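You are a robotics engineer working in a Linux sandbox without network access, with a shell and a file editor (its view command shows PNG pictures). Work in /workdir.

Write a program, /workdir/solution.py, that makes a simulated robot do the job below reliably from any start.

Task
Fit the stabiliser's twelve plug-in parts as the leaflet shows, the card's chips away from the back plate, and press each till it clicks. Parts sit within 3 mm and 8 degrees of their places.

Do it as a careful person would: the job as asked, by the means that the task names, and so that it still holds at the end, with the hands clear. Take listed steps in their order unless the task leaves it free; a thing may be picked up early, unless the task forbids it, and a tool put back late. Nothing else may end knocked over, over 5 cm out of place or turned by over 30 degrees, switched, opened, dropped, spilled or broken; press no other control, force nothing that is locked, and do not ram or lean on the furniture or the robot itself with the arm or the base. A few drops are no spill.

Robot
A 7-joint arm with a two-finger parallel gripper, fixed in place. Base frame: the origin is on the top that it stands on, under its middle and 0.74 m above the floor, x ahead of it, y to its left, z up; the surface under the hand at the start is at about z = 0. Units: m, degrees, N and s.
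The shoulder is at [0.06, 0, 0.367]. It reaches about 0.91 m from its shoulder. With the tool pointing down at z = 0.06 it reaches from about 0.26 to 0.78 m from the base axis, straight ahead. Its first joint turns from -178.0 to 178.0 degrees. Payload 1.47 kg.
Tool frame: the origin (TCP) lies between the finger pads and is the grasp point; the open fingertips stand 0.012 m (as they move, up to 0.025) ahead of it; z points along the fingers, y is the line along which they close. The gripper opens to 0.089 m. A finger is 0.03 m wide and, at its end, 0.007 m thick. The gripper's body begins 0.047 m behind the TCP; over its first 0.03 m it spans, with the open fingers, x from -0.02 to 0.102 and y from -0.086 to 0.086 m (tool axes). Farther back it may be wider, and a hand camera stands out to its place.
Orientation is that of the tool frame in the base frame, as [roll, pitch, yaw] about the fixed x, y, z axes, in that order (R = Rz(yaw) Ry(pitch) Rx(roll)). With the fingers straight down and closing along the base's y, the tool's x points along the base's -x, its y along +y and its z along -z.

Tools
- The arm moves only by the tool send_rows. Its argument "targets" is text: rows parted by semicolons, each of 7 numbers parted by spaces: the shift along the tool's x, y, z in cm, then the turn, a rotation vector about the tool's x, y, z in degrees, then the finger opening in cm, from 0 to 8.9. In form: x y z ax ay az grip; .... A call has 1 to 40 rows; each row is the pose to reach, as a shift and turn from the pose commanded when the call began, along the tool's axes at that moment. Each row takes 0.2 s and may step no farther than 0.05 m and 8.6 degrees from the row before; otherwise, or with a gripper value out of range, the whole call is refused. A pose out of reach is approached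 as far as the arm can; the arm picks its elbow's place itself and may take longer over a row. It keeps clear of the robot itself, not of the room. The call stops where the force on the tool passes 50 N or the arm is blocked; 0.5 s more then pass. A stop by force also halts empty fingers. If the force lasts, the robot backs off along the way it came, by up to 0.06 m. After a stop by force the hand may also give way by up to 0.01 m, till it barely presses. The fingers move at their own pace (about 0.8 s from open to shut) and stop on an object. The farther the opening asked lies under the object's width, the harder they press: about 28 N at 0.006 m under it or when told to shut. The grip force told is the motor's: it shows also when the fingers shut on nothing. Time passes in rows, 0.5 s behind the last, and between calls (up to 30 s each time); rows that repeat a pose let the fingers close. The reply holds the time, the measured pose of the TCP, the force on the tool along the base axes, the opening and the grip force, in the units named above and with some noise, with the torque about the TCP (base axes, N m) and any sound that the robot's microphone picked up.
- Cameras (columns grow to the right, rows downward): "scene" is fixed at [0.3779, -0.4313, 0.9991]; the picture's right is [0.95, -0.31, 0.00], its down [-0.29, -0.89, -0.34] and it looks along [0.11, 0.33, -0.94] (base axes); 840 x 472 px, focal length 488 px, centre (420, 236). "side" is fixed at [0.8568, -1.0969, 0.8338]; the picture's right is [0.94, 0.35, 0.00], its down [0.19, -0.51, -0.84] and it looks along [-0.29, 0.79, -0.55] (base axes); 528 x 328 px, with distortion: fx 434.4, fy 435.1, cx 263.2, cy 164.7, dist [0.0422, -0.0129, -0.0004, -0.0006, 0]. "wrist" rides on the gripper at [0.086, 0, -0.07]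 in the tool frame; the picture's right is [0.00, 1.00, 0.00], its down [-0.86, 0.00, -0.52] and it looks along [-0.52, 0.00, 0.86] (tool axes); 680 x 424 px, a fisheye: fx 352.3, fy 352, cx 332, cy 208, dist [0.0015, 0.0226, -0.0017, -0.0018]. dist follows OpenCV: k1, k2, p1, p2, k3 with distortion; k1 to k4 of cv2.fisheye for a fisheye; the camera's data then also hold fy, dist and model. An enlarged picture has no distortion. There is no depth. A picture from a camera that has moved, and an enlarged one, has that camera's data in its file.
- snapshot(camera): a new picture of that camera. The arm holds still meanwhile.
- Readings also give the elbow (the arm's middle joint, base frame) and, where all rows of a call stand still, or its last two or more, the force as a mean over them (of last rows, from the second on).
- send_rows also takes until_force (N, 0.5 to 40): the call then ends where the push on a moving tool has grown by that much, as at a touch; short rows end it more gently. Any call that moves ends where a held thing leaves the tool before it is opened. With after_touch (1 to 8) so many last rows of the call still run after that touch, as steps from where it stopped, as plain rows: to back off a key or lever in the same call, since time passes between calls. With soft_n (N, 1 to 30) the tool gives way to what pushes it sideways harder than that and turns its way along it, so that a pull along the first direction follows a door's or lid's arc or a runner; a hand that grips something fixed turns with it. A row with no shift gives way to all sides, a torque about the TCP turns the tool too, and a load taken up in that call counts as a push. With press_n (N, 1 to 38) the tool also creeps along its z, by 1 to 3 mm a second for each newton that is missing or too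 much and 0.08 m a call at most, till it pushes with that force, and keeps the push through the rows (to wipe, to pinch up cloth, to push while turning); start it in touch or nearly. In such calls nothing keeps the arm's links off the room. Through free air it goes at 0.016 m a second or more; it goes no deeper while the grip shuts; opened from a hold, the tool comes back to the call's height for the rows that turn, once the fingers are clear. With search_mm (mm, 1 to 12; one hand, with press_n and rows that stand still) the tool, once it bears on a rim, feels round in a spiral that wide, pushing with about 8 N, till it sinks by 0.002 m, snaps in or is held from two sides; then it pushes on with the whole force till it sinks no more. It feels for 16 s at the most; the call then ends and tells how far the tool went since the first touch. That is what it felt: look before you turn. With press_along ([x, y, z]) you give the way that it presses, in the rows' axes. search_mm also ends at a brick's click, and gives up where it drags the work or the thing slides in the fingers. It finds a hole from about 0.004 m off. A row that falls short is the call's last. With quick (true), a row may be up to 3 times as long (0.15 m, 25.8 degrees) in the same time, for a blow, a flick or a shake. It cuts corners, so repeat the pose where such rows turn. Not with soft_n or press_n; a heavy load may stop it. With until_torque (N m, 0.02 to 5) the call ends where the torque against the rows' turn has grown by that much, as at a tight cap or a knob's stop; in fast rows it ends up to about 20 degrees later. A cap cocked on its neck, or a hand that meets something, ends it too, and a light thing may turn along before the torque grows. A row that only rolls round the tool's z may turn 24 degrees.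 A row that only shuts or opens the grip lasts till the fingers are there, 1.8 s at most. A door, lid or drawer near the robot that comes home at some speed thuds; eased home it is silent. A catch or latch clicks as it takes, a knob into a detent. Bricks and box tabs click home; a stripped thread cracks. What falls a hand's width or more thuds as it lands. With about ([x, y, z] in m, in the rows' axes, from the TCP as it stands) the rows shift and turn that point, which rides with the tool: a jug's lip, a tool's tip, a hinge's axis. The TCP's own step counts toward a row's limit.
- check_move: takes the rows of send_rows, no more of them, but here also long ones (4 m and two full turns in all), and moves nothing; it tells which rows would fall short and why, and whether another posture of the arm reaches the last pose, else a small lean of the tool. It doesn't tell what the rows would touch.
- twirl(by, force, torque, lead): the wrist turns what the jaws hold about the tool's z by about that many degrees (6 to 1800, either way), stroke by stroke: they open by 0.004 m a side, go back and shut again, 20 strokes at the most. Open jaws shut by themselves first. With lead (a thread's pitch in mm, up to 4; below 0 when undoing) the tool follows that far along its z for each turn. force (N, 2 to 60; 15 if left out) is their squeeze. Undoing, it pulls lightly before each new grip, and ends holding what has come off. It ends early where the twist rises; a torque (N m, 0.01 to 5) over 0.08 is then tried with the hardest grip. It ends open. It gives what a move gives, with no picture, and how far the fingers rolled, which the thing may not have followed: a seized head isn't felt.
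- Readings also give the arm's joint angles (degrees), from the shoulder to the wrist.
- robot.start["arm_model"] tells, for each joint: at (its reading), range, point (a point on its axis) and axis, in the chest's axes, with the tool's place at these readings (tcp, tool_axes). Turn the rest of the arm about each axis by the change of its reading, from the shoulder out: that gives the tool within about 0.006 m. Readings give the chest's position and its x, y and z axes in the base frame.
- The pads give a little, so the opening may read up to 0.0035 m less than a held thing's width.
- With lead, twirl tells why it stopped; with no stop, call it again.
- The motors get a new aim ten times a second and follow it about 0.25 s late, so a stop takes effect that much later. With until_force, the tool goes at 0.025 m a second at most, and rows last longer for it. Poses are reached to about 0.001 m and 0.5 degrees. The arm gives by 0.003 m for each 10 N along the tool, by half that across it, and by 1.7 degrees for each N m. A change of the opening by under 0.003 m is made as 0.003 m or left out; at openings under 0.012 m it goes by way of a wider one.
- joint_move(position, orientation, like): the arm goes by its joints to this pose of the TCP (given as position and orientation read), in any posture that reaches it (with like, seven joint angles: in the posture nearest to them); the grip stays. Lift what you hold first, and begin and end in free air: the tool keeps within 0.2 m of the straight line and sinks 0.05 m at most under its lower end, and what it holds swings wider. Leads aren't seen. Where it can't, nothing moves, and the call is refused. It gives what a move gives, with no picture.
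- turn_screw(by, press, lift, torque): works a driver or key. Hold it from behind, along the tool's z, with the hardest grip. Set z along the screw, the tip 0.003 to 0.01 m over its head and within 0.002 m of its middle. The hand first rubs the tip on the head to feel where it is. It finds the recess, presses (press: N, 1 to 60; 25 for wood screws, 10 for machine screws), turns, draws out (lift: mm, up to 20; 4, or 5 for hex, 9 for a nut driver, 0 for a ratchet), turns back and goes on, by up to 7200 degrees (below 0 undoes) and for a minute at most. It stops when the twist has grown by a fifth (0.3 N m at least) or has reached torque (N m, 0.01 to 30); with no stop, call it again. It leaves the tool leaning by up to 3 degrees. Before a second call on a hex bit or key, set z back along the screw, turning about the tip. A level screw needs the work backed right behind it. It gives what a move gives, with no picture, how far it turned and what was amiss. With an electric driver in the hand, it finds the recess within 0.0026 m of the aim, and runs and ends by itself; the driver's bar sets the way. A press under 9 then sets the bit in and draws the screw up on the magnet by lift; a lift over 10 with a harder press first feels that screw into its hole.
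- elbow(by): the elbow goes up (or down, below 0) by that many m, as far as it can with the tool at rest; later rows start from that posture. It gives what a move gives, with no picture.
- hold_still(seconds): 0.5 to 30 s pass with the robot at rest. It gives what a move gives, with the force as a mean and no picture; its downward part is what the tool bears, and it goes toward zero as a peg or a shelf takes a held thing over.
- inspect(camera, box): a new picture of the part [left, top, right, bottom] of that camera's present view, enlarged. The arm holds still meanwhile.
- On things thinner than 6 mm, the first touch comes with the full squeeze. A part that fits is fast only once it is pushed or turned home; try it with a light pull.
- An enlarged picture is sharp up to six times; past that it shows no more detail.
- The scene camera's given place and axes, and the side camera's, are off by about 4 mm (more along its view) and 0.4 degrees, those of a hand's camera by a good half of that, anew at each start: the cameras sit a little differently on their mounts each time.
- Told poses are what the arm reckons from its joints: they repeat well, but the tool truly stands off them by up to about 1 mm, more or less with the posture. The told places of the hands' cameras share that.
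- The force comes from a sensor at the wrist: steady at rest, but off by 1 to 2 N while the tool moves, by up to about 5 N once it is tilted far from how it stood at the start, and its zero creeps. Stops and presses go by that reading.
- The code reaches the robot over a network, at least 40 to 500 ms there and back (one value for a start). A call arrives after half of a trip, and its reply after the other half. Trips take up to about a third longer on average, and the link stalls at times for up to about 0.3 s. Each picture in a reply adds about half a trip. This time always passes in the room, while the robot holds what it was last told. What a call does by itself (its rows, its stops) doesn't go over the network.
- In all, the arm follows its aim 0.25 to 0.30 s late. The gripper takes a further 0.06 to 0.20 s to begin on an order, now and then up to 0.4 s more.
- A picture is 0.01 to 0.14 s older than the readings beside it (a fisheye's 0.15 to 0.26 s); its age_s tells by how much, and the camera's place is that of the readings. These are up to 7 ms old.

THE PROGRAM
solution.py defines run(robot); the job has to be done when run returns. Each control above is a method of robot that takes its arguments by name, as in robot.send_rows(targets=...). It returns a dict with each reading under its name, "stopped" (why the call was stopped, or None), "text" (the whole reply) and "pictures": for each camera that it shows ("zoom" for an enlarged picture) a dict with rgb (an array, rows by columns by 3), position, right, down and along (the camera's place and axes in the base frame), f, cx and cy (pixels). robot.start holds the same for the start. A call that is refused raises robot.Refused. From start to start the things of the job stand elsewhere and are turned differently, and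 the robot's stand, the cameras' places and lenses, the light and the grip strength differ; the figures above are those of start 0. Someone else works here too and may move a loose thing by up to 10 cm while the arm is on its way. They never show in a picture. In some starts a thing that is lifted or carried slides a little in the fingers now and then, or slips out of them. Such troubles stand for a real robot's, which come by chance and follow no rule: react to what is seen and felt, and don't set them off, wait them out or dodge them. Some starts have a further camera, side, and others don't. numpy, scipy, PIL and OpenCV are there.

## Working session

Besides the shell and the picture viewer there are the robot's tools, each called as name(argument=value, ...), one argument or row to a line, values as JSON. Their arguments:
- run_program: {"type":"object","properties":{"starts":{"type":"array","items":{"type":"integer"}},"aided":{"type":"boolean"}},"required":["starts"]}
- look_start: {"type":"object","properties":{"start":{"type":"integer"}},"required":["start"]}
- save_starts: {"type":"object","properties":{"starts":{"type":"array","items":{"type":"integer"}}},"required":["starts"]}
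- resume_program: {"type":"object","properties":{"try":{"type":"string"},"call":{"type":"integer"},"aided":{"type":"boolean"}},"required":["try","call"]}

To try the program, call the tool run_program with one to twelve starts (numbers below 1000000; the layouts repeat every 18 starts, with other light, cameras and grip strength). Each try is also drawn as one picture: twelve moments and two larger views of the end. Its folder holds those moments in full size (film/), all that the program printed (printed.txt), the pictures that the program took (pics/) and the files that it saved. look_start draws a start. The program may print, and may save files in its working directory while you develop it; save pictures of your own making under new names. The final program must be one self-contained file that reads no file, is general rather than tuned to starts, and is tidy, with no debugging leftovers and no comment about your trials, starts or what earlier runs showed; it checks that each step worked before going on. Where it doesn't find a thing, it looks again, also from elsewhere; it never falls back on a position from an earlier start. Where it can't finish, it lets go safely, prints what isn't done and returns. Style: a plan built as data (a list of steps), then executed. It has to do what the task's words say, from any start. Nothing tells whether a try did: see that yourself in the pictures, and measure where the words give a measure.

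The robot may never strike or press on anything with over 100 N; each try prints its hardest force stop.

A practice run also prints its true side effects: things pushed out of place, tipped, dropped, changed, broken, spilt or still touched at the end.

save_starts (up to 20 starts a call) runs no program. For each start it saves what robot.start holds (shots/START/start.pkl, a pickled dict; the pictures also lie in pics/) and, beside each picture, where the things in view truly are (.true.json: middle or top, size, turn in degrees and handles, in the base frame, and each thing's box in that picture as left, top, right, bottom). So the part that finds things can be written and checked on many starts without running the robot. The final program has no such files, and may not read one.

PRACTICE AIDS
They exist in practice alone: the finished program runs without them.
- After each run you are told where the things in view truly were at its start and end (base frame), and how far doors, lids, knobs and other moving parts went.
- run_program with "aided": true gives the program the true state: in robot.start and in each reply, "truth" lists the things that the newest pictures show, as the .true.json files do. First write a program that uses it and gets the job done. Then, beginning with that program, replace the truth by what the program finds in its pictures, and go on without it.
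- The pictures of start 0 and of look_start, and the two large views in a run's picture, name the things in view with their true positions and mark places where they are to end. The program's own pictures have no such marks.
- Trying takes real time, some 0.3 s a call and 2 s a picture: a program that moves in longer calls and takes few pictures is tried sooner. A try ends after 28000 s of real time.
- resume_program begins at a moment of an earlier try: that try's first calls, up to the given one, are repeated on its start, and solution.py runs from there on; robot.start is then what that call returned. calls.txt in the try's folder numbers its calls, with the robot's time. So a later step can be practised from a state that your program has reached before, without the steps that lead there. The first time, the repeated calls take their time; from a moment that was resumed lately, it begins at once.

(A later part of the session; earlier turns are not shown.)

View /workdir/dev/out.png

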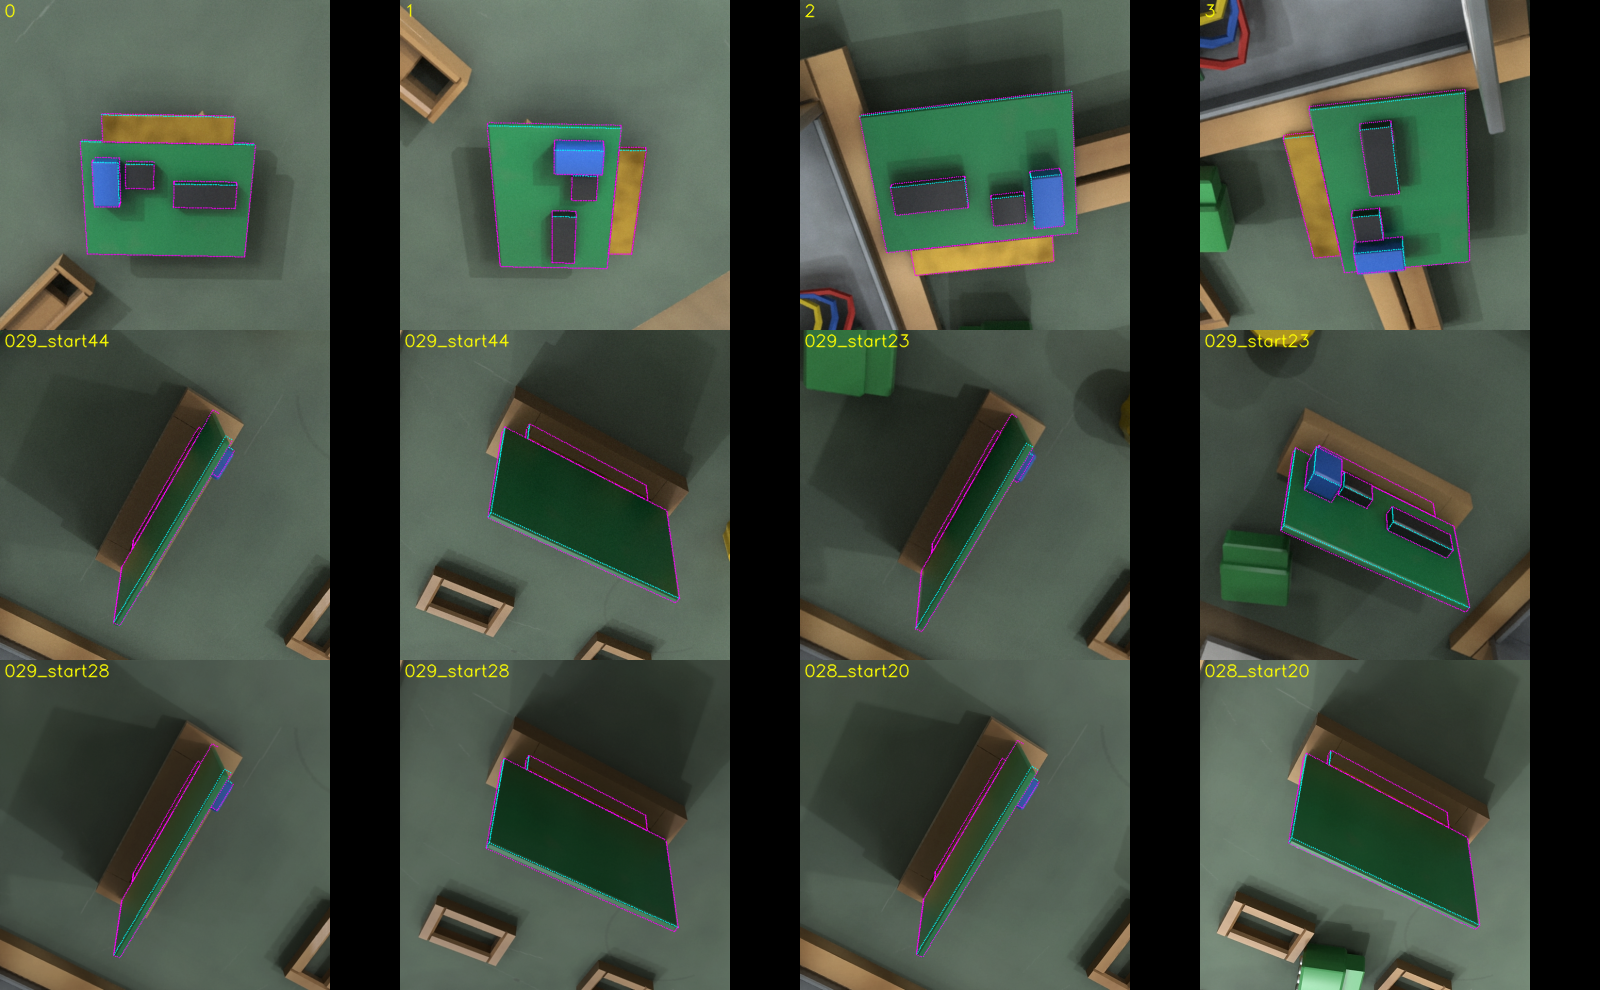

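```bash
cd /workdir && wc -l src/*.py && cat dev/build.sh dev/mk.sh dev/show.sh && cat src/35_models.py
```

```text
    71 src/10_geometry.py
    93 src/20_arm.py
    55 src/30_camera.py
    42 src/31_colours.py
   115 src/32_solids.py
   180 src/35_models.py
   160 src/40_edges.py
    81 src/45_search.py
    70 src/50_room.py
   217 src/55_finding.py
   215 src/60_hand.py
    65 src/65_bench.py
   255 src/70_eyes.py
   242 src/80_grasps.py
   177 src/90_job.py
    30 src/99_run.py
  2068 total
#!/bin/bash
cd /workdir
if [ -n "$1" ]; then cat $(ls src/*.py | grep -v 99_) dev/devtools.py "$@" > solution.py; else cat src/*.py > solution.py; fi
python3 -c "import ast;ast.parse(open('solution.py').read())"
#!/bin/bash
# mk.sh [run_dir call [steps]] : spied build, optionally resuming from a checkpoint
cd /workdir
cat src/*.py dev/spy.py > solution.py
if [ -n "$1" ]; then echo "RESUME='/workdir/runs/$1/ck$2.pkl'; STEPS=${3:-99}" >> solution.py; ls runs/$1/ck$2.pkl; else echo "RESUME=None; STEPS=99" >> solution.py; fi
[ -n "$EXTRA" ] && cat $EXTRA >> solution.py
python3 -c "import ast;ast.parse(open('solution.py').read())"
#!/bin/bash
# show.sh RUN... : the logs' essentials, one line per part
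for r in "$@"; do for d in /workdir/runs/$r*; do echo "== $(basename $d)"; python3 - $d/log.txt <<'P'
import sys,re
line='';name=None
for l in open(sys.argv[1]):
    l=l.rstrip();n=l[:4].strip();t=l[5:]
    m=re.match(r'([A-Z ]+) real (\d+)',t)
    if m:
        if m.group(1)!=name: print(line);name=m.group(1);line=f'{n} {name.lower()}:'
        if name=='END': line+=' '+m.group(2)
    elif t.startswith(' move'): line+=' '+t.split()[1][:2].upper()+t.split()[3]
    elif t.startswith('   *'): line+=' snap' if 'snap' in t else ' ['+t[t.index(' w=')+3:].strip()+']' if 'stopped' in t or 'left' in t else ' p'
    elif t.startswith(' press home'): line+=' tip'
    elif t.startswith((' flip',' glide')): line+=' F' if 'flip ok' in t else f' ({n} {t[:13].strip()})'
    elif t.startswith('SAID Not done'): pass
    elif t.startswith('SAID'): line+=f' <{n} {t[5:].split(": ")[-1]}>'
    elif 'False' in t: line+=f' ({n} {t.split()[0]} no)'
    elif t.startswith((' survey',' sweep')): line+=' '+t.replace('; missing []','').strip()
    elif t.startswith('REFUSED'): line+=f' ({n} refused)'
    elif t.startswith(' swing'): line+=f' ({n} swing off)'
    elif t.startswith(' in hand'):
        v=[float(x) for g in re.findall(r'\[([^\]]*)\]',t) for x in g.split()]
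        if max(map(abs,v))>2: line+=f' ({n}{t})'
    elif 'Error' in l or 'limit' in l: line+=' !! '+l
print(line)
P
done; done

# --------------------------------------------------------------------------- the stabiliser
# The chassis frame lies on the table under the chassis's middle, y towards the back plate.

MAT = 11.0          # top of the job board
BOARD_TOP = 23.1    # top of the circuit board
MAT_X, MAT_Y = (-328.5, 329), (-160.8, 137.3)


def rim(width, depth, wall, z, colour):
    sides = [block(wall, depth, z, colour).moved(shift(x=s * (width - wall) / 2)) for s in (-1, 1)]
    ends = [block(width - 2 * wall, wall, z, colour).moved(shift(y=s * (depth - wall) / 2)) for s in (-1, 1)]
    return sides + ends


def fuse_holder():
    clip = [block(7, 14.8, (27, 30.5), "brass"), block(7, (-7.4, -5.4), (27, 38.5), "brass"),
            block(7, (5.4, 7.4), (27, 38.5), "brass")]
    solids = [block(49.2, 49.2, (BOARD_TOP, 27), "black")]
    for end, y in itertools.product((-1, 1), (-12.95, 12.95)):
        solids += placed(clip, 13.9 * end, y) + placed([block(3, 10, (27, 36), "black")], 20.9 * end, y)
    return solids


RELAY_SOCKET = [block(23.9, 29.5, (BOARD_TOP, 33), "black")]
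SOCKETS = {  # place on the circuit board, shape
    "blue relay": ((-84.5, 3.8), RELAY_SOCKET),
    "orange relay": ((-37.75, 3.8), RELAY_SOCKET),
    "black relay": ((9.0, 3.8), RELAY_SOCKET),
    "fuse cover": ((-71.55, -59.9), fuse_holder()),
    "control card": ((71.7, 9.75), [block(47.3, 9.5, (BOARD_TOP, 31.1), "white")]),
    "green link block": ((-4.8, -71.75), [block(25.5, 13.4, (BOARD_TOP, 30.1), "green")]),
    "grey link block": ((42.0, -71.75), [block(20.7, 13.4, (BOARD_TOP, 30.1), "grey")]),
    "trimmer cap": ((89.6, -61.9), [turned([(8, BOARD_TOP), (8, 32.1)], "grey"),
                                    turned([(2.95, 32.1), (2.95, 43.1), (2.2, 43.9)], "brass")]),
    "heat sink": ((41.85, -32.0), [block(10.1, 4.7, (BOARD_TOP, 38.5), "black", 0.4)]),
    "pilot lamp": ((-7.9, -37.0), [turned([(10, BOARD_TOP), (10, 31)], "black")]),
}
CIRCUIT_BOARD = Body([block((-109.3, 109.4), (-89.7, 31.6), (21.5, BOARD_TOP), "green")]
                     + [s for place, shape in SOCKETS.values() for s in placed(shape, *place)])
FRAME = Body(rim(260.6, 210.7, 9.3, (MAT, 18), "wood") + rim(240, 190, 2.5, (MAT, 21.5), "steel")
             + [block(236, 186, (MAT, 13), "steel"), block(240, (92, 95), (MAT, 56.5), "steel")])
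TRANSFORMER = Body([block((-103.5, -20), (47.8, 77.8), (13, 60.5), "steel"),
                    block((-86, -38), (36, 91), (22, 52), "yellow", 5)])
WIRES = Body([block((-38, 108), (28, 58), (20, 40), "mixed")])
NESTS = [Body(placed(shape, x, y)) for x, y, shape in (
    (-184.7, -32, rim(49, 16, 2.5, (MAT, 21), "wood")), (-254.7, -32, rim(49, 16, 2.5, (MAT, 21), "wood")),
    (189.6, 56.3, [block(57, 15.3, (MAT, 18.6), "wood")]), (175, -12, rim(28, 17, 3.5, (MAT, 16), "wood")),
    (239.8, -12, rim(23, 17, 3.5, (MAT, 16), "wood")), (174.6, -76.8, [turned([(11, MAT), (11, 16)], "wood")]))]
PERCHES = [nest.middle for nest in NESTS[:3]]     # long enough to lay the card on
JOB_BOARD = Body([block((-326.8, 327.4), (-159.1, 135.5), (10, MAT), "mat"), block(MAT_X, MAT_Y, (0, 10), "wood")])
LEAFLET = Body([Solid([(x, y, z) for x in (-232, 232) for y, z in ((160, 0), (345, 268), (356, 268), (356, 0))],
                      "mixed")])
WALL = Body([block(1400, (378, 450), (0, 2000), "white")])
LABEL = Body([block((-325, -277), (102, 132), (MAT, MAT + 0.1), "mixed")])
SCENERY = [JOB_BOARD, FRAME, TRANSFORMER, WIRES, CIRCUIT_BOARD, LEAFLET, LABEL, *NESTS]
LANDMARKS = Body([solid for body in (JOB_BOARD, FRAME, CIRCUIT_BOARD, *NESTS) for solid in body.solids])


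def relay(colour):
    blades = [block(0.8, 4.4, (0, 7), "brass").moved(shift(x, y)) for x in (-6, 6) for y in (-7.35, 0, 7.35)]
    return Body([block(21, 28, (7, 38), colour, 1), *blades])


def link_block(width, colour):
    return Body([block(width, 13, (7, 23), colour, 1), block(width - 1.6, 8.4, (0, 7.6), colour, 0.5)])


def heat_sink():
    fins = [block(6.4, 1.4, (0, 26), "white").moved(shift(x, y)) for x in (-10.7, 10.7) for y in (-4.3, 0, 4.3)]
    seams = [[(-7.5, y, 16.6), (7.5, y, 16.6)] for y in (-5, 5)] + [[(x, -3.6, 16.6), (x, 3.6, 16.6)] for x in (-7.5, 7.5)]
    seams += [[(x, y, 2), (x, y, 24)] for x in (-7.6, 7.6) for y in (-5, 5)]
    slot = [[(x, -4, 0), (x, 4, 0)] for x in (-5.9, 5.9)] + [[(-5, y, 0), (5, y, 0)] for y in (-3.6, 3.6)]
    return Body([block(15, 10, (0, 26), "white"), *fins], seams + slot)


def fuse():
    barrel = turned([(4.6, -18.9), (5.1, -18.4), (5.1, 18.4), (4.6, 18.9)], "white").moved(turn(Y, 90))
    cap_rims = [[apply(turn(X, a), (x, 0, 5.1)) for a in (roll, roll + 15)]
                for x in (-9.6, 9.6) for roll in range(0, 360, 15)]
    return Body([barrel], cap_rims)


FUSE = fuse()
COVER = Body([block(54, 54, (0, 23), "clear")])
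CARD = Body([block(53.8, 1.8, (8, 46), "green"), block(40, 1.8, (0, 8), "brass"),
             block((-22, -2), (-4.1, -0.9), (16, 23.7), "black"), block((4.2, 13), (-4, -0.9), (12, 17.5), "black"),
             block((15, 22.8), (-7, -0.9), (13.7, 24.4), "blue", 0.3)])
CAP = Body([turned([(9.7, 0), (9.7, 11.2)], "yellow"), turned([(9.4, 11.2), (9.4, 15), (8.4, 16)], "yellow")])
LAMP = Body([turned([(8, 8), (8, 22), (5, 25)], "red"), turned([(5.2, 0), (5.95, 0.8), (5.95, 8)], "brass")])


@dataclass(eq=False)
class Part:
    """A plug-in part. Its frame stands as the part does when fitted: z up, y to the back plate."""
    name: str
    body: Body
    seat: np.ndarray        # in the chassis frame
    travel: float           # from the socket's mouth to the seat
    widths: dict            # between the faces that the pads may take, by axis
    turns: int = 2          # how many ways round it fits
    axis: int = None        # of a round part
    leans: tuple = (0,)     # how it may come to lean, about its x, in the play of its socket
    edges: dict = field(default_factory=dict)   # widths of a stiff board, for when it has fallen on its face
    nests: tuple = ()       # poses in the job board's nests, in the chassis frame
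    pose: np.ndarray = None  # in the base frame, while it is known
    fitted: bool = False

    @property
    def colour(self):
        return self.body.colours[0]

    @property
    def place(self):
        return apply(self.pose, self.body.middle)

    def spins(self):
        """The turns that leave it as it is."""
        rolls = range(0, 360, 20) if self.axis is not None else [0]
        return np.array([turn(Z, 360 * i / self.turns) @ turn(np.eye(3)[self.axis or 0], roll)
                         for i in range(self.turns) for roll in rolls])

    def angle(self, A, B):
        """How far two poses are turned apart, leaving out turns that do not show."""
        traces = np.einsum("ij,kji->k", (inv(A) @ B)[:3, :3], self.spins[:, :3, :3])
        return np.degrees(np.arccos(np.clip((traces.max() - 1) / 2, -1, 1)))


def leaflet_parts():
    """The twelve parts in the order of the leaflet's steps."""
    def seat(name, z, y=0.0):
        return shift(*SOCKETS[name][0], z) @ shift(y=y)

    def part(name, body, z, *rest, **options):
        return Part(name, body, seat(name, z), *rest, **options)

    cartridge = dict(widths={0: 37.8, 1: 10.2}, axis=0, nests=(shift(-184.8, -32, 22.9), shift(-254.8, -32, 22.9)))
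    return [
        *(part(f"{colour} relay", relay(colour), 26, 7, {0: 21, 1: 28, 2: 38}) for colour in ("blue", "orange", "black")),
        Part("rear fuse", FUSE, seat("fuse cover", 35.6, 12.95), 7, **cartridge),
        Part("front fuse", FUSE, seat("fuse cover", 35.6, -12.95), 7, **cartridge),
        part("fuse cover", COVER, BOARD_TOP, 18, {0: 54, 1: 54}, turns=4),
        part("control card", CARD, BOARD_TOP, 8, {1: 1.8}, turns=1, leans=(0, 5, -5), edges={0: 54, 2: 46},
             nests=(shift(190, 58.1, MAT) @ turn(X, 1.2),)),
        part("green link block", link_block(22, "green"), BOARD_TOP, 7, {0: 22, 1: 13, 2: 23}),
        part("grey link block", link_block(17, "grey"), BOARD_TOP, 7, {0: 17, 1: 13, 2: 23}),
        part("trimmer cap", CAP, 32.1, 12, {1: 19.4}, turns=1, axis=2),
        part("heat sink", heat_sink(), BOARD_TOP, 15.5, {0: 27.8, 1: 10, 2: 26}),
        part("pilot lamp", LAMP, BOARD_TOP, 8, {1: 16}, turns=1, axis=2),
    ]


# --------------------------------------------------------------------------- the gripper

PAD_WIDTH, PAD_LENGTH = 30, 30
HAND = Body([block(40, 130, (-80, -47), "robot"), block((20, 102), 64, (-100, -47), "robot"),
             block((-42, 42), 100, (-175, -77), "robot"), block((-54, -30), 70, (-148, -97), "robot")])


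def tip(opening):
    """How far the fingertips stand ahead of the TCP; the fingers swing on links."""
    return 25.3 - 55.7 + np.sqrt(55.7 ** 2 - ((opening - 17) / 2) ** 2)


@functools.lru_cache(None)
def fingers(narrow, wide):
    """The space that both fingers sweep between two openings: their pads, and the links behind."""
    ahead, inner, outer = max(tip(narrow), tip(wide)), narrow / 2, wide / 2
    pad = [block(PAD_WIDTH, (inner, outer + 7), (ahead - 40, ahead), "robot"),
           block(14, (inner + 7, outer + 13), (ahead - 45, ahead - 11), "robot")]
    link = [Solid([(x, y, z) for x in (-17, 17) for y, z in (
        (inner, ahead - 40), (outer + 22, ahead - 38), (outer + 42, -42), (outer + 42, -50), (8, -50))], "robot")]
    return tuple(Body(side + [s.moved(turn(Z, 180)) for s in side]) for side in (pad, link))


STAND = Body([block((-150, 140), (-140, 228), (60, 112), "robot"),     # with the berth that the arm gives it
              *placed([turned([(75, 100), (75, 420)], "robot")], 60, 0)])
POLE = Body(placed([turned([(38, 100), (38, 1000)], "robot")], -103, 163))      # the arm avoids it by itself
ARM_PIECE = Body([block(160, 160, 160, "robot", 40)])
```

```bash
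cd /workdir && cat src/90_job.py src/99_run.py
```

```text
# --------------------------------------------------------------------------- handling the parts


def over(tool, height):
    """The tool drawn back, as nearly upward as lets the fingers slide off what is between them."""
    closing = tool[:3, 1]
    return shift(*height * unit(Z - closing[2] * closing)) @ tool


class Fitter:
    """Moves the parts from where they lie into their sockets."""

    def __init__(self, robot, parts):
        self.hand = Hand(robot)
        self.bench = Bench(parts)
        self.eyes = Eyes(self.hand, self.bench)
        self.planner = Planner(self.hand.arm, self.bench)
        self.held = None    # the pose, in the tool's frame, of the part between the fingers

    def fit(self, part):
        """Get a part into its socket, with as many new holds and new tries as that takes."""
        troubles = []
        part.fitted, self.planner.shunned = False, []
        for _ in range(24):
            tool = None
            try:
                if len(troubles) > 1 and troubles[-1] == troubles[-2]:
                    self.eyes.survey()
                self.eyes.locate(part)
                if self.bench.in_mouth(part):
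                    return self.press_home(part)
                move = self.planner.next_move(part)
                tool = part.pose @ move.spin @ move.grasp
                self.pick(part, move)
                tool = move.target @ move.grasp
                if move.kind == "seat":
                    return self.insert(part, move)
                self.put_down(part, move.target, move.leave_opening)
            except (Trouble, self.hand.robot.Refused) as trouble:
                print(f"{part.name}: {trouble}")
                troubles.append(str(trouble))
                self.planner.learn(None if isinstance(trouble, Dropped) else tool)
                self.let_go(part)
                if troubles.count(troubles[-1]) > 4:
                    raise
        raise Trouble("no hold on it suits its socket")

    def pick(self, part, move):
        hand = self.hand
        hand.travel(over(part.pose @ move.spin @ move.grasp, HOVER), self.bench.room(), move.take_opening)
        self.eyes.glance(part)
        tool = part.pose @ move.spin @ move.grasp
        hand.line(over(tool, 30), pace=10)
        if not hand.line(over(tool, 2), pace=4, until_force=5):
            raise Trouble("the fingers met something on their way down")
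        hand.home_in(over(tool, 2))
        short, heights = hand.aim @ inv(hand.pose), (1.3, 0.6, 0, 0)
        if move.width in part.edges.values():   # so thin that the fingertips have to feel for what it lies on
            hand.fingers(move.width + 5)
            heights = np.arange(1.5, -2.5, -0.3)
        hand.through([short @ over(tool, height) for height in heights], until_force=3)
        hand.fingers(0)
        off = untwist(inv(hand.pose) @ tool)
        if not -min(3.8, move.width - 0.6) < hand.opening - move.width < 1.5:
            raise Trouble("the fingers did not close on it")
        self.held = twist(off * [1, 0, 1, 0, 1, 0]) @ inv(move.grasp)
        part.pose = None
        hand.line(over(hand.aim, 25), pace=6)

    def carry(self, part, target):
        self.hand.travel(target @ inv(self.held), self.bench.room(), load=apply(self.held, cloud(part.body, 4)))

    def height(self, seat):
        """How far the held part stands over a pose."""
        return (self.hand.pose @ self.held)[2, 3] - seat[2, 3]

    def release(self, part, opening):
        part.pose = self.hand.pose @ self.held
        self.held = None
        self.hand.fingers(opening)
        self.hand.line(over(self.hand.aim, HOVER), pace=10)

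    def put_down(self, part, target, opening):
        hand = self.hand
        self.carry(part, shift(z=20) @ target)
        tool = target @ inv(self.held)
        hand.through([shift(z=z) @ tool for z in (*range(17, 2, -3), *np.arange(3, -8, -0.4))], until_force=2.5)
        self.release(part, opening)
        part.pose = fallen_flat(part.body, part.pose)

    def insert(self, part, move):
        hand = self.hand
        spin = pose((inv(self.bench.chassis @ part.seat) @ move.target)[:3, :3])
        clicks, short = hand.clicks, move.target[2, 3] - (self.bench.chassis @ part.seat)[2, 3]
        for _ in range(2):
            self.carry(part, shift(z=part.travel + 14) @ self.bench.chassis @ part.seat @ spin)
            self.held = self.eyes.in_hand(part, self.held)
            seat = self.eyes.socket(part, self.held) @ part.seat @ spin
            mouth = shift(z=part.travel + 3) @ seat @ inv(self.held)
            if hand.line(mouth, pace=4, until_force=5):
                hand.home_in(mouth)
            self.push_in(part, seat, max(short, 2.5))
            if hand.clicks > clicks or self.height(seat) < part.travel - 2:
                break
            hand.line(shift(z=12) @ hand.aim, pace=4)
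        else:
            raise Trouble("it does not go into its socket")
        self.release(part, move.leave_opening)
        if hand.clicks == clicks:
            return self.press_home(part)
        self.confirm(part)

    def push_in(self, part, seat, near_enough):
        """Lower the held part into its socket and press, until it clicks or goes no deeper."""
        hand, clicks = self.hand, self.hand.clicks
        hand.line(shift(z=-part.travel - 7) @ hand.aim, pace=1.5, until_force=9)
        for on_rim in (self.height(seat) > part.travel - 2, True):
            if on_rim and hand.clicks == clicks:
                hand.feel_in(24)
            if hand.clicks == clicks:
                hand.press(26)
            if hand.clicks > clicks or self.height(seat) < near_enough or on_rim:
                return

    def press_home(self, part):
        """Press a part that stands in its socket's mouth down with the shut fingertips."""
        hand, bench = self.hand, self.bench
        top = apply(part.seat, part.body.middle + Z * (part.body.high - part.body.middle))
        tools = np.array([bench.chassis @ shift(*top) @ turn(Z, yaw) @ DOWN @ shift(z=-tip(0))
                          for yaw in range(0, 360, 45)])
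        room = bench.room(part)
        cost = self.planner.rate(np.eye(4)[None], tools, 0, room)[0]
        if not np.isfinite(cost.min()):
            raise Trouble("the fingertips cannot get at it")
        tool = tools[cost.argmin()]
        clicks = hand.clicks
        hand.travel(shift(z=part.travel + 20) @ tool, bench.room(), grip=0)
        hand.line(tool, pace=2, until_force=3)
        hand.press(34)
        height = hand.pose[2, 3] - tool[2, 3]
        hand.line(shift(z=HOVER) @ hand.aim, pace=10)
        hand.fingers(60)
        if hand.clicks == clicks and abs(height) > 1.3:
            raise Trouble("it does not click home")
        self.confirm(part)

    def confirm(self, part):
        part.pose = self.bench.chassis @ part.seat
        if not self.eyes.seated(part):
            raise Trouble("it is not seen in its place")
        part.fitted = True

    def let_go(self, part):
        """After trouble: put down what the fingers still hold, and draw them back."""
        hand = self.hand
        if self.held is not None and hand.opening > 0.6:
            with contextlib.suppress(Trouble):
                hand.line(shift(z=25) @ hand.aim, pace=6)
                attitudes = [turn(Z, yaw) @ pose((hand.pose @ self.held)[:3, :3]) for yaw in range(0, 360, 30)]
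                targets = self.planner.set_down(part, attitudes)
                effort = self.eyes.effort(shift(z=80) @ targets @ inv(self.held), self.bench.room())
                return self.put_down(part, targets[effort.argmin()], hand.opening + 12)
        with contextlib.suppress(Trouble):
            if self.held is not None and hand.opening > 0.6:
                hand.line(shift(z=-hand.aim[2, 3]) @ hand.aim, pace=4, until_force=3)
                self.release(part, hand.opening + 6)
        self.held = None
        with contextlib.suppress(Trouble):
            hand.fingers(hand.opening + 6)
            hand.line(over(hand.aim, max(110 - hand.aim[2, 3], 10)), pace=10)

    def check(self):
        """See that every part still sits in its place, and fit again any that does not."""
        for part in self.eyes.missing():
            self.fit(part)



# --------------------------------------------------------------------------- the job


def make_plan(fitter, parts):
    """The job as a list of steps: what each is called, and the action that does it."""
    return [
        ("find the stabiliser", fitter.eyes.calibrate),
        ("look over the loose parts", fitter.eyes.survey),
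        *((f"fit the {part.name}", functools.partial(fitter.fit, part)) for part in parts),
        ("check the finished board", fitter.check),
        ("take the hand clear", fitter.eyes.park),
    ]


def run(robot):
    parts = leaflet_parts()
    fitter = Fitter(robot, parts)
    plan = make_plan(fitter, parts)
    for number, (name, action) in enumerate(plan):
        try:
            action()
        except (Trouble, robot.Refused) as trouble:
            print(f"Could not {name}: {trouble}.")
            print("Not done:", "; ".join(name for name, _ in plan[number:]))
            with contextlib.suppress(Trouble, robot.Refused):
                fitter.hand.line(shift(z=max(250 - fitter.hand.aim[2, 3], 0)) @ fitter.hand.aim)
            return
    print("All twelve parts are fitted.")
```

```bash
cd /workdir && cat src/10_geometry.py src/20_arm.py src/30_camera.py src/31_colours.py src/32_solids.py
```

```text
"""Fit the stabiliser's twelve plug-in parts in the order of its leaflet.

Lengths are millimetres, angles degrees, poses 4x4 matrices.
"""
import contextlib
import functools
import itertools
from dataclasses import dataclass, field, replace

import cv2
import numpy as np
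from scipy.ndimage import gaussian_filter1d
from scipy.spatial import ConvexHull
from scipy.spatial.transform import Rotation

# --------------------------------------------------------------------------- geometry

X, Y, Z = np.eye(3)


def pose(rotation=np.eye(3), position=(0, 0, 0)):
    T = np.eye(4)
    T[:3, :3], T[:3, 3] = rotation, position
    return T


def shift(x=0.0, y=0.0, z=0.0):
    return pose(position=(x, y, z))


def turn(axis, angle):
    return pose(Rotation.from_rotvec(np.multiply(axis, angle), degrees=True).as_matrix())


def inv(T):
    return np.linalg.inv(T)


def apply(T, points):
    return np.asarray(points, float) @ T[:3, :3].T + T[:3, 3]


def unit(v):
    return v / np.maximum(np.linalg.norm(v, axis=-1, keepdims=True), 1e-12)


def twist(v):
    """Pose from a shift (v[:3]) and a rotation vector (v[3:])."""
    return pose(Rotation.from_rotvec(v[3:], degrees=True).as_matrix(), v[:3])


def untwist(T):
    return np.r_[T[:3, 3], Rotation.from_matrix(T[:3, :3]).as_rotvec(degrees=True)]


def apart(A, B):
    """Distance and angle between two poses."""
    v = untwist(inv(A) @ B)
    return np.linalg.norm(v[:3]), np.linalg.norm(v[3:])


def heading(v):
    return np.degrees(np.arctan2(v[..., 1], v[..., 0]))


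def wrap(angle, period=360):
    return (angle + period / 2) % period - period / 2



DOWN = turn(X, 180)     # the tool pointing straight down

# --------------------------------------------------------------------------- the arm

ARM_RADIUS = 70
LEAST_ELBOW = 29    # the elbow is kept bent at least that far


class Arm:
    """Kinematics, built from the robot's own description of its joints."""

    def __init__(self, start):
        model = start["arm_model"]
        chest = pose(np.array(start["chest axes"]).T, np.array(start["chest position"]) * 1000)
        self.points = apply(chest, np.array(model["point"]) * 1000)
        self.axes = unit(np.array(model["axis"]) @ chest[:3, :3].T)
        axes = Rotation.from_matrix(np.array(model["tool_axes"]).T).as_matrix()
        self.tool = chest @ pose(axes, np.array(model["tcp"]) * 1000)
        self.at = np.array(model["at"])
        self.low, self.high = np.array(model["range"]).T
        self.shoulder = self.points[1]

    def forward(self, q):
        """Tool poses, joint points and joint axes for rows of joint angles."""
        q = np.atleast_2d(q)
        R, p = np.tile(np.eye(3), (len(q), 1, 1)), np.zeros((len(q), 3))
        points, axes = [], []
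        for j, angle in enumerate(np.radians(q - self.at).T):
            points.append(R @ self.points[j] + p)
            axes.append(R @ self.axes[j])
            K = np.cross(np.eye(3), self.axes[j])
            s, c = np.sin(angle)[:, None, None], np.cos(angle)[:, None, None]
            R = R @ (np.eye(3) + s * K + (1 - c) * (K @ K))
            p = points[-1] - R @ self.points[j]
        T = np.tile(np.eye(4), (len(q), 1, 1))
        T[:, :3, :3], T[:, :3, 3] = R, p
        return T @ self.tool, np.stack(points, 1), np.stack(axes, 1)

    def follow(self, targets, q, rounds=25, tidy=0.0):
        """Joint angles near q that reach the targets, and whether they do."""
        q = np.array(np.broadcast_to(q, (len(targets), 7)), float)
        for left in range(rounds, -1, -1):
            T, points, axes = self.forward(q)
            spin = Rotation.from_matrix(targets[:, :3, :3] @ T[:, :3, :3].transpose(0, 2, 1))
            error = np.hstack([(targets - T)[:, :3, 3] / 300, spin.as_rotvec()])
            if not left:
                break
            J = np.dstack([np.cross(axes, T[:, None, :3, 3] - points) / 300, axes])
            P = J @ np.linalg.inv(J.transpose(0, 2, 1) @ J + 1e-3 * np.eye(6))
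            wish = np.radians(np.clip(q, self.low + 30, self.high - 30) - q) * 2
            wish[:, 2] -= np.radians(q[:, 2])
            wish *= tidy if left > 5 else 0
            error = error - (wish[:, None] @ J)[:, 0]
            step = np.degrees((P @ error[..., None])[..., 0] + wish)
            step /= np.maximum(1, np.abs(step).max(1, keepdims=True) / 25)
            q = np.clip(q + step, self.low + 6, self.high - 6)
            q[:, 3] = np.maximum(q[:, 3], LEAST_ELBOW)
        return q, np.abs(error).max(1) < 1e-3

    def solve(self, targets):
        """An elbow-up posture for each target, and how awkward it is (inf: out of reach)."""
        q, strain = self.solve_from(targets, 60)
        awkward = np.flatnonzero(strain > 1.5)
        if len(awkward):    # the wrist may bend the other way
            other, its_strain = self.solve_from(targets[awkward], -50)
            better = its_strain < strain[awkward]
            q[awkward[better]], strain[awkward[better]] = other[better], its_strain[better]
        return q, strain

    def solve_from(self, targets, wrist_bend):
        wrist = targets[:, :3, 3] - 250 * targets[:, :3, 2] - self.shoulder
        q = np.tile([0.0, 20, 0, 100, 0, wrist_bend, 0], (len(targets), 1))
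        q[:, 0] = heading(wrist)
        seeded = self.forward(q)[0]
        relative = seeded[:, :3, :3].transpose(0, 2, 1) @ targets[:, :3, :3]
        roll = relative[:, 1, 0] - relative[:, 0, 1], relative[:, 0, 0] + relative[:, 1, 1]
        q[:, 6] = np.clip(np.degrees(np.arctan2(*roll)), -160, 160)
        q, reached = self.follow(targets, q, tidy=0.4)
        return q, np.where(reached, self.strain(q), np.inf)

    def strain(self, q):
        """How awkward postures are (inf: the elbow is not up)."""
        near_limit = np.maximum(0, 25 - np.minimum(q - self.low, self.high - q)).sum(1)
        strain = near_limit / 10 + np.abs(q[:, 2]) / 30 + np.maximum(0, 50 - q[:, 3]) / 10
        strain += np.maximum(0, 20 - np.abs(q[:, 5])) / 10 + np.maximum(0, np.abs(q[:, 4]) - 70) / 40
        return np.where(np.abs(q[:, 2]) < 50, strain, np.inf)

    def balls(self, q):
        """Centres of balls (radius ARM_RADIUS) that fill the arm from the elbow to the wrist."""
        points = self.forward(q)[1]
        elbow, wrist, flange = points[:, 3], points[:, 4], points[:, 6]
        forearm = [elbow + (wrist - elbow) * t for t in np.linspace(0, 1, 6)]
        return np.stack(forearm + [(wrist + flange) / 2], 1)


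# --------------------------------------------------------------------------- pictures


def camera_pose(picture):
    axes = np.array([picture["right"], picture["down"], picture["along"]]).T
    return pose(Rotation.from_matrix(axes).as_matrix(), np.array(picture["position"]) * 1000)


@dataclass
class View:
    """A picture without distortion, and the pose of the camera that took it."""
    rgb: np.ndarray
    pose: np.ndarray
    f: float
    centre: np.ndarray
    tool: np.ndarray = None     # for the wrist camera: where the tool stood
    robot: tuple = ()           # the robot's own pieces that may show, as (body, pose) pairs

    @property
    def eye(self):
        return self.pose[:3, 3]

    def project(self, points):
        p = (points - self.eye) @ self.pose[:3, :3]
        return self.centre + self.f * p[..., :2] / np.maximum(p[..., 2:], 1e-6)

    def rays(self, pixels):
        p = (np.asarray(pixels, float) - self.centre) / self.f
        return unit(np.concatenate([p, np.ones_like(p[..., :1])], -1) @ self.pose[:3, :3].T)

    def on_level(self, pixels, height):
        rays = self.rays(pixels)
        return self.eye + rays * (height - self.eye[2]) / np.minimum(rays[..., 2:], -1e-6)

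    def scale(self, point):
        """Pixels to a millimetre at that point."""
        return self.f / ((point - self.eye) @ self.pose[:3, 2])

    def shows(self, pixels, margin=0):
        size = np.array(self.rgb.shape[1::-1])
        return ((pixels >= margin) & (pixels <= size - 1 - margin)).all(-1)


def raw_pixels(lens, camera, points):
    """Where a camera's unenlarged picture shows the points."""
    p = apply(inv(camera), points)
    radius = np.maximum(np.hypot(p[..., 0], p[..., 1]), 1e-9)
    angle = np.arctan2(radius, p[..., 2])
    if lens.get("model") == "fisheye":
        reach = angle * (1 + sum(k * angle ** (2 * i + 2) for i, k in enumerate(lens["dist"])))
    else:
        reach = np.tan(np.minimum(angle, 1.5))
    return np.array([lens["cx"], lens["cy"]]) + lens["f"] * p[..., :2] * (reach / radius)[..., None]


# --------------------------------------------------------------------------- colours

HUES = {    # hue, its spread, and the weakest and strongest tint that count as the colour
    "blue": (183, 12, 0.35, 1.6), "orange": (1, 7, 0.56, 1.8), "red": (-27, 7, 0.45, 1.9),
    "yellow": (25, 5, 0.65, 1.9), "brass": (20, 7, 0.5, 1.8), "green": (105, 24, 0.33, 1.1),
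    "mat": (95, 28, 0.08, 0.22), "wood": (8, 9, 0.2, 0.62),
}
GREYS = {   # least and most warmth, least and most brightness
    "black": (-0.06, 0.1, 0, 85), "grey": (-0.09, 0.06, 80, 999), "white": (-0.06, 0.09, 80, 999),
    "clear": (-0.08, 0.14, 80, 999), "steel": (-0.07, 0.07, 0, 999), "robot": (-0.07, 0.07, 0, 999),
}
LOOK_ALIKES = {"orange": ["wood", "brass"], "brass": ["wood", "yellow", "orange"], "yellow": ["brass"],
               **dict.fromkeys(GREYS, list(GREYS))}
MAT_COLOUR = np.array([87, 100, 88])
WOOD_TINT = np.array([0.27, 0.04])


def tint(rgb):
    """Warmth and greenness, which stay the same in light and shade."""
    r, g, b = np.moveaxis(np.log(np.asarray(rgb, np.float32) + 4), -1, 0)
    return np.stack([(r - b) / 2 ** .5, (2 * g - r - b) / 6 ** .5], -1)


def likeness(tints, colour):
    """From 0 to 1, how much the tints look like the named colour."""
    if colour in GREYS:
        coolest, warmest = GREYS[colour][:2]
        off = np.square((tints - np.clip(tints, (coolest, -0.05), (warmest, 0.055))) / 0.02).sum(-1)
    else:
        hue, spread, weakest, strongest = HUES[colour]
        strength = np.linalg.norm(tints, axis=-1)
        nearest = np.clip(strength, weakest, strongest)
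        off = ((strength - nearest) / (0.2 * nearest + 0.01)) ** 2 + (wrap(heading(tints) - hue) / spread) ** 2
    return np.exp(-off / 2)


def tinged(rgb, colour):
    """From 0 to 1, how much the pixels look like that colour on a face that mirrors the wooden table."""
    shares = (0.5, 1.0) if colour == "black" else (0.35,) if colour in GREYS else (0.6,)
    like = np.max([likeness(tint(rgb) - share * WOOD_TINT, colour) for share in shares], 0)
    return like * np.clip((70 - rgb.mean(-1)) / 20, 0, 1) if colour == "black" else like

# --------------------------------------------------------------------------- solids


class Solid:
    """A convex solid of one colour."""

    def __init__(self, points, colour):
        self.points, self.colour = np.array(points, float), colour
        hull = ConvexHull(self.points)
        same = np.abs(hull.equations[:, None] - hull.equations).max(-1) < 1e-4
        first, face = np.unique(same.argmax(1), return_inverse=True)
        self.planes = hull.equations[first]
        edges = sorted((*sorted(np.delete(hull.simplices[i], k)), *sorted((face[i], face[j])))
                       for i, around in enumerate(hull.neighbors) for k, j in enumerate(around)
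                       if face[i] < face[j])
        self.edges = self.points[np.array(edges)[:, :2]]
        self.flanks = self.planes[np.array(edges)[:, 2:], :3]

    def depth(self, points):
        return -(points @ self.planes[:, :3].T + self.planes[:, 3]).max(-1)

    def moved(self, T):
        twin = object.__new__(Solid)
        twin.points, twin.colour = apply(T, self.points), self.colour
        twin.planes = self.planes @ inv(T)
        twin.edges, twin.flanks = apply(T, self.edges), self.flanks @ T[:3, :3].T
        return twin


def block(x, y, z, colour, bevel=0.0):
    """A box between the given limits; a single number is a width centred on zero."""
    limits = np.array([(-v / 2, v / 2) if np.isscalar(v) else v for v in (x, y, z)], float)
    signs = np.array(list(itertools.product((-1, 1), repeat=3)))
    middle, half = limits.mean(1), np.ptp(limits, axis=1) / 2
    insets = bevel * (1 - np.eye(3)) if bevel else np.zeros((1, 3))
    return Solid(np.vstack([middle + signs * (half - inset) for inset in insets]), colour)


def turned(profile, colour, sides=32):
    """A round solid about z from (radius, height) pairs."""
    angles = np.arange(sides) * 2 * np.pi / sides
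    return Solid([(r * np.cos(a), r * np.sin(a), z) for r, z in profile for a in angles], colour)


def placed(solids, x=0.0, y=0.0, z=0.0):
    return [solid.moved(shift(x, y, z)) for solid in solids]


class Body:
    """Solids that move together, with marks: lines that show on their faces."""

    def __init__(self, solids, marks=()):
        self.solids, self.marks = list(solids), list(marks)
        self.colours = np.array([s.colour for s in solids])
        self.planes = np.vstack([s.planes for s in solids])
        self.first_plane = np.cumsum([0] + [len(s.planes) for s in solids[:-1]])
        self.edges = np.vstack([s.edges for s in solids])
        self.flanks = np.vstack([s.flanks for s in solids])
        self.points = np.vstack([s.points for s in solids])
        self.low, self.high = self.points.min(0), self.points.max(0)
        self.middle = (self.low + self.high) / 2
        self.radius = np.linalg.norm(self.points - self.middle, axis=1).max()
        self.area = np.sort(self.high - self.low)[1:].prod()    # of its broadest side

    @functools.lru_cache(None)
    def surface(self, spacing):
        """Evenly spread points on the outside of the body, their normals, colours and areas."""
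        found = []
        for solid in self.solids:
            low, size = solid.points.min(0), np.ptp(solid.points, axis=0)
            counts = np.maximum(np.rint(size / spacing), 1).astype(int)
            cell = size / counts
            grid = low + (np.moveaxis(np.indices(counts), 0, -1) + 0.5) * cell
            for axis, sign in itertools.product(range(3), (-1, 1)):
                starts, way = np.take(grid, 0, axis).reshape(-1, 3), sign * np.eye(3)[axis]
                front = solid.planes[solid.planes[:, :3] @ way > 0.05]
                reach = -(starts @ front[:, :3].T + front[:, 3]) / (front[:, :3] @ way)
                points, normals = starts + reach.min(1)[:, None] * way, front[reach.argmin(1), :3]
                keep = (np.abs(normals).argmax(1) == axis) & (solid.depth(points) > -0.01)
                for other in self.solids:
                    keep &= other.depth(points + normals / 10) < 0
                areas = cell.prod() / cell[axis] / np.abs(normals[keep, axis])
                found.append((points[keep], normals[keep], np.full(keep.sum(), solid.colour, "U8"), areas))
        return [np.concatenate(column) for column in zip(*found)]

    def cast(self, eye, rays):
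        """Distance along each ray to the body (inf: it misses), the solid and the normal met."""
        slope = (rays @ self.planes[:, :3].T).astype(np.float32)
        slope[slope == 0] = 1e-9
        reach = -(self.planes[:, :3] @ eye + self.planes[:, 3]).astype(np.float32) / slope
        entering = np.where(slope < 0, reach, -np.inf)
        enter = np.maximum.reduceat(entering, self.first_plane, 1)
        leave = np.minimum.reduceat(np.where(slope > 0, reach, np.inf), self.first_plane, 1)
        enter[(enter > leave) | (enter < 0)] = np.inf
        distance = enter.min(1)
        return distance, enter.argmin(1), self.planes[(entering == distance[:, None]).argmax(1), :3]


def cast(view, pixels, things):
    """Distance, colour and normal of what the pixels show among (body, pose) pairs."""
    rays = view.rays(pixels)
    distance, colour = np.full(len(rays), np.inf), np.full(len(rays), "", dtype="U8")
    normal = np.zeros((len(rays), 3))
    for body, T in things:
        towards = apply(T, body.middle) - view.eye
        near = np.flatnonzero(np.linalg.norm(np.cross(rays, towards), axis=1) < body.radius)
        if len(near):
            d, solid, n = body.cast(apply(inv(T), view.eye), rays[near] @ T[:3, :3])
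            first = d < distance[near]
            hit = near[first]
            distance[hit], colour[hit] = d[first], body.colours[solid[first]]
            normal[hit] = n[first] @ T[:3, :3].T
    return distance, colour, normal
```

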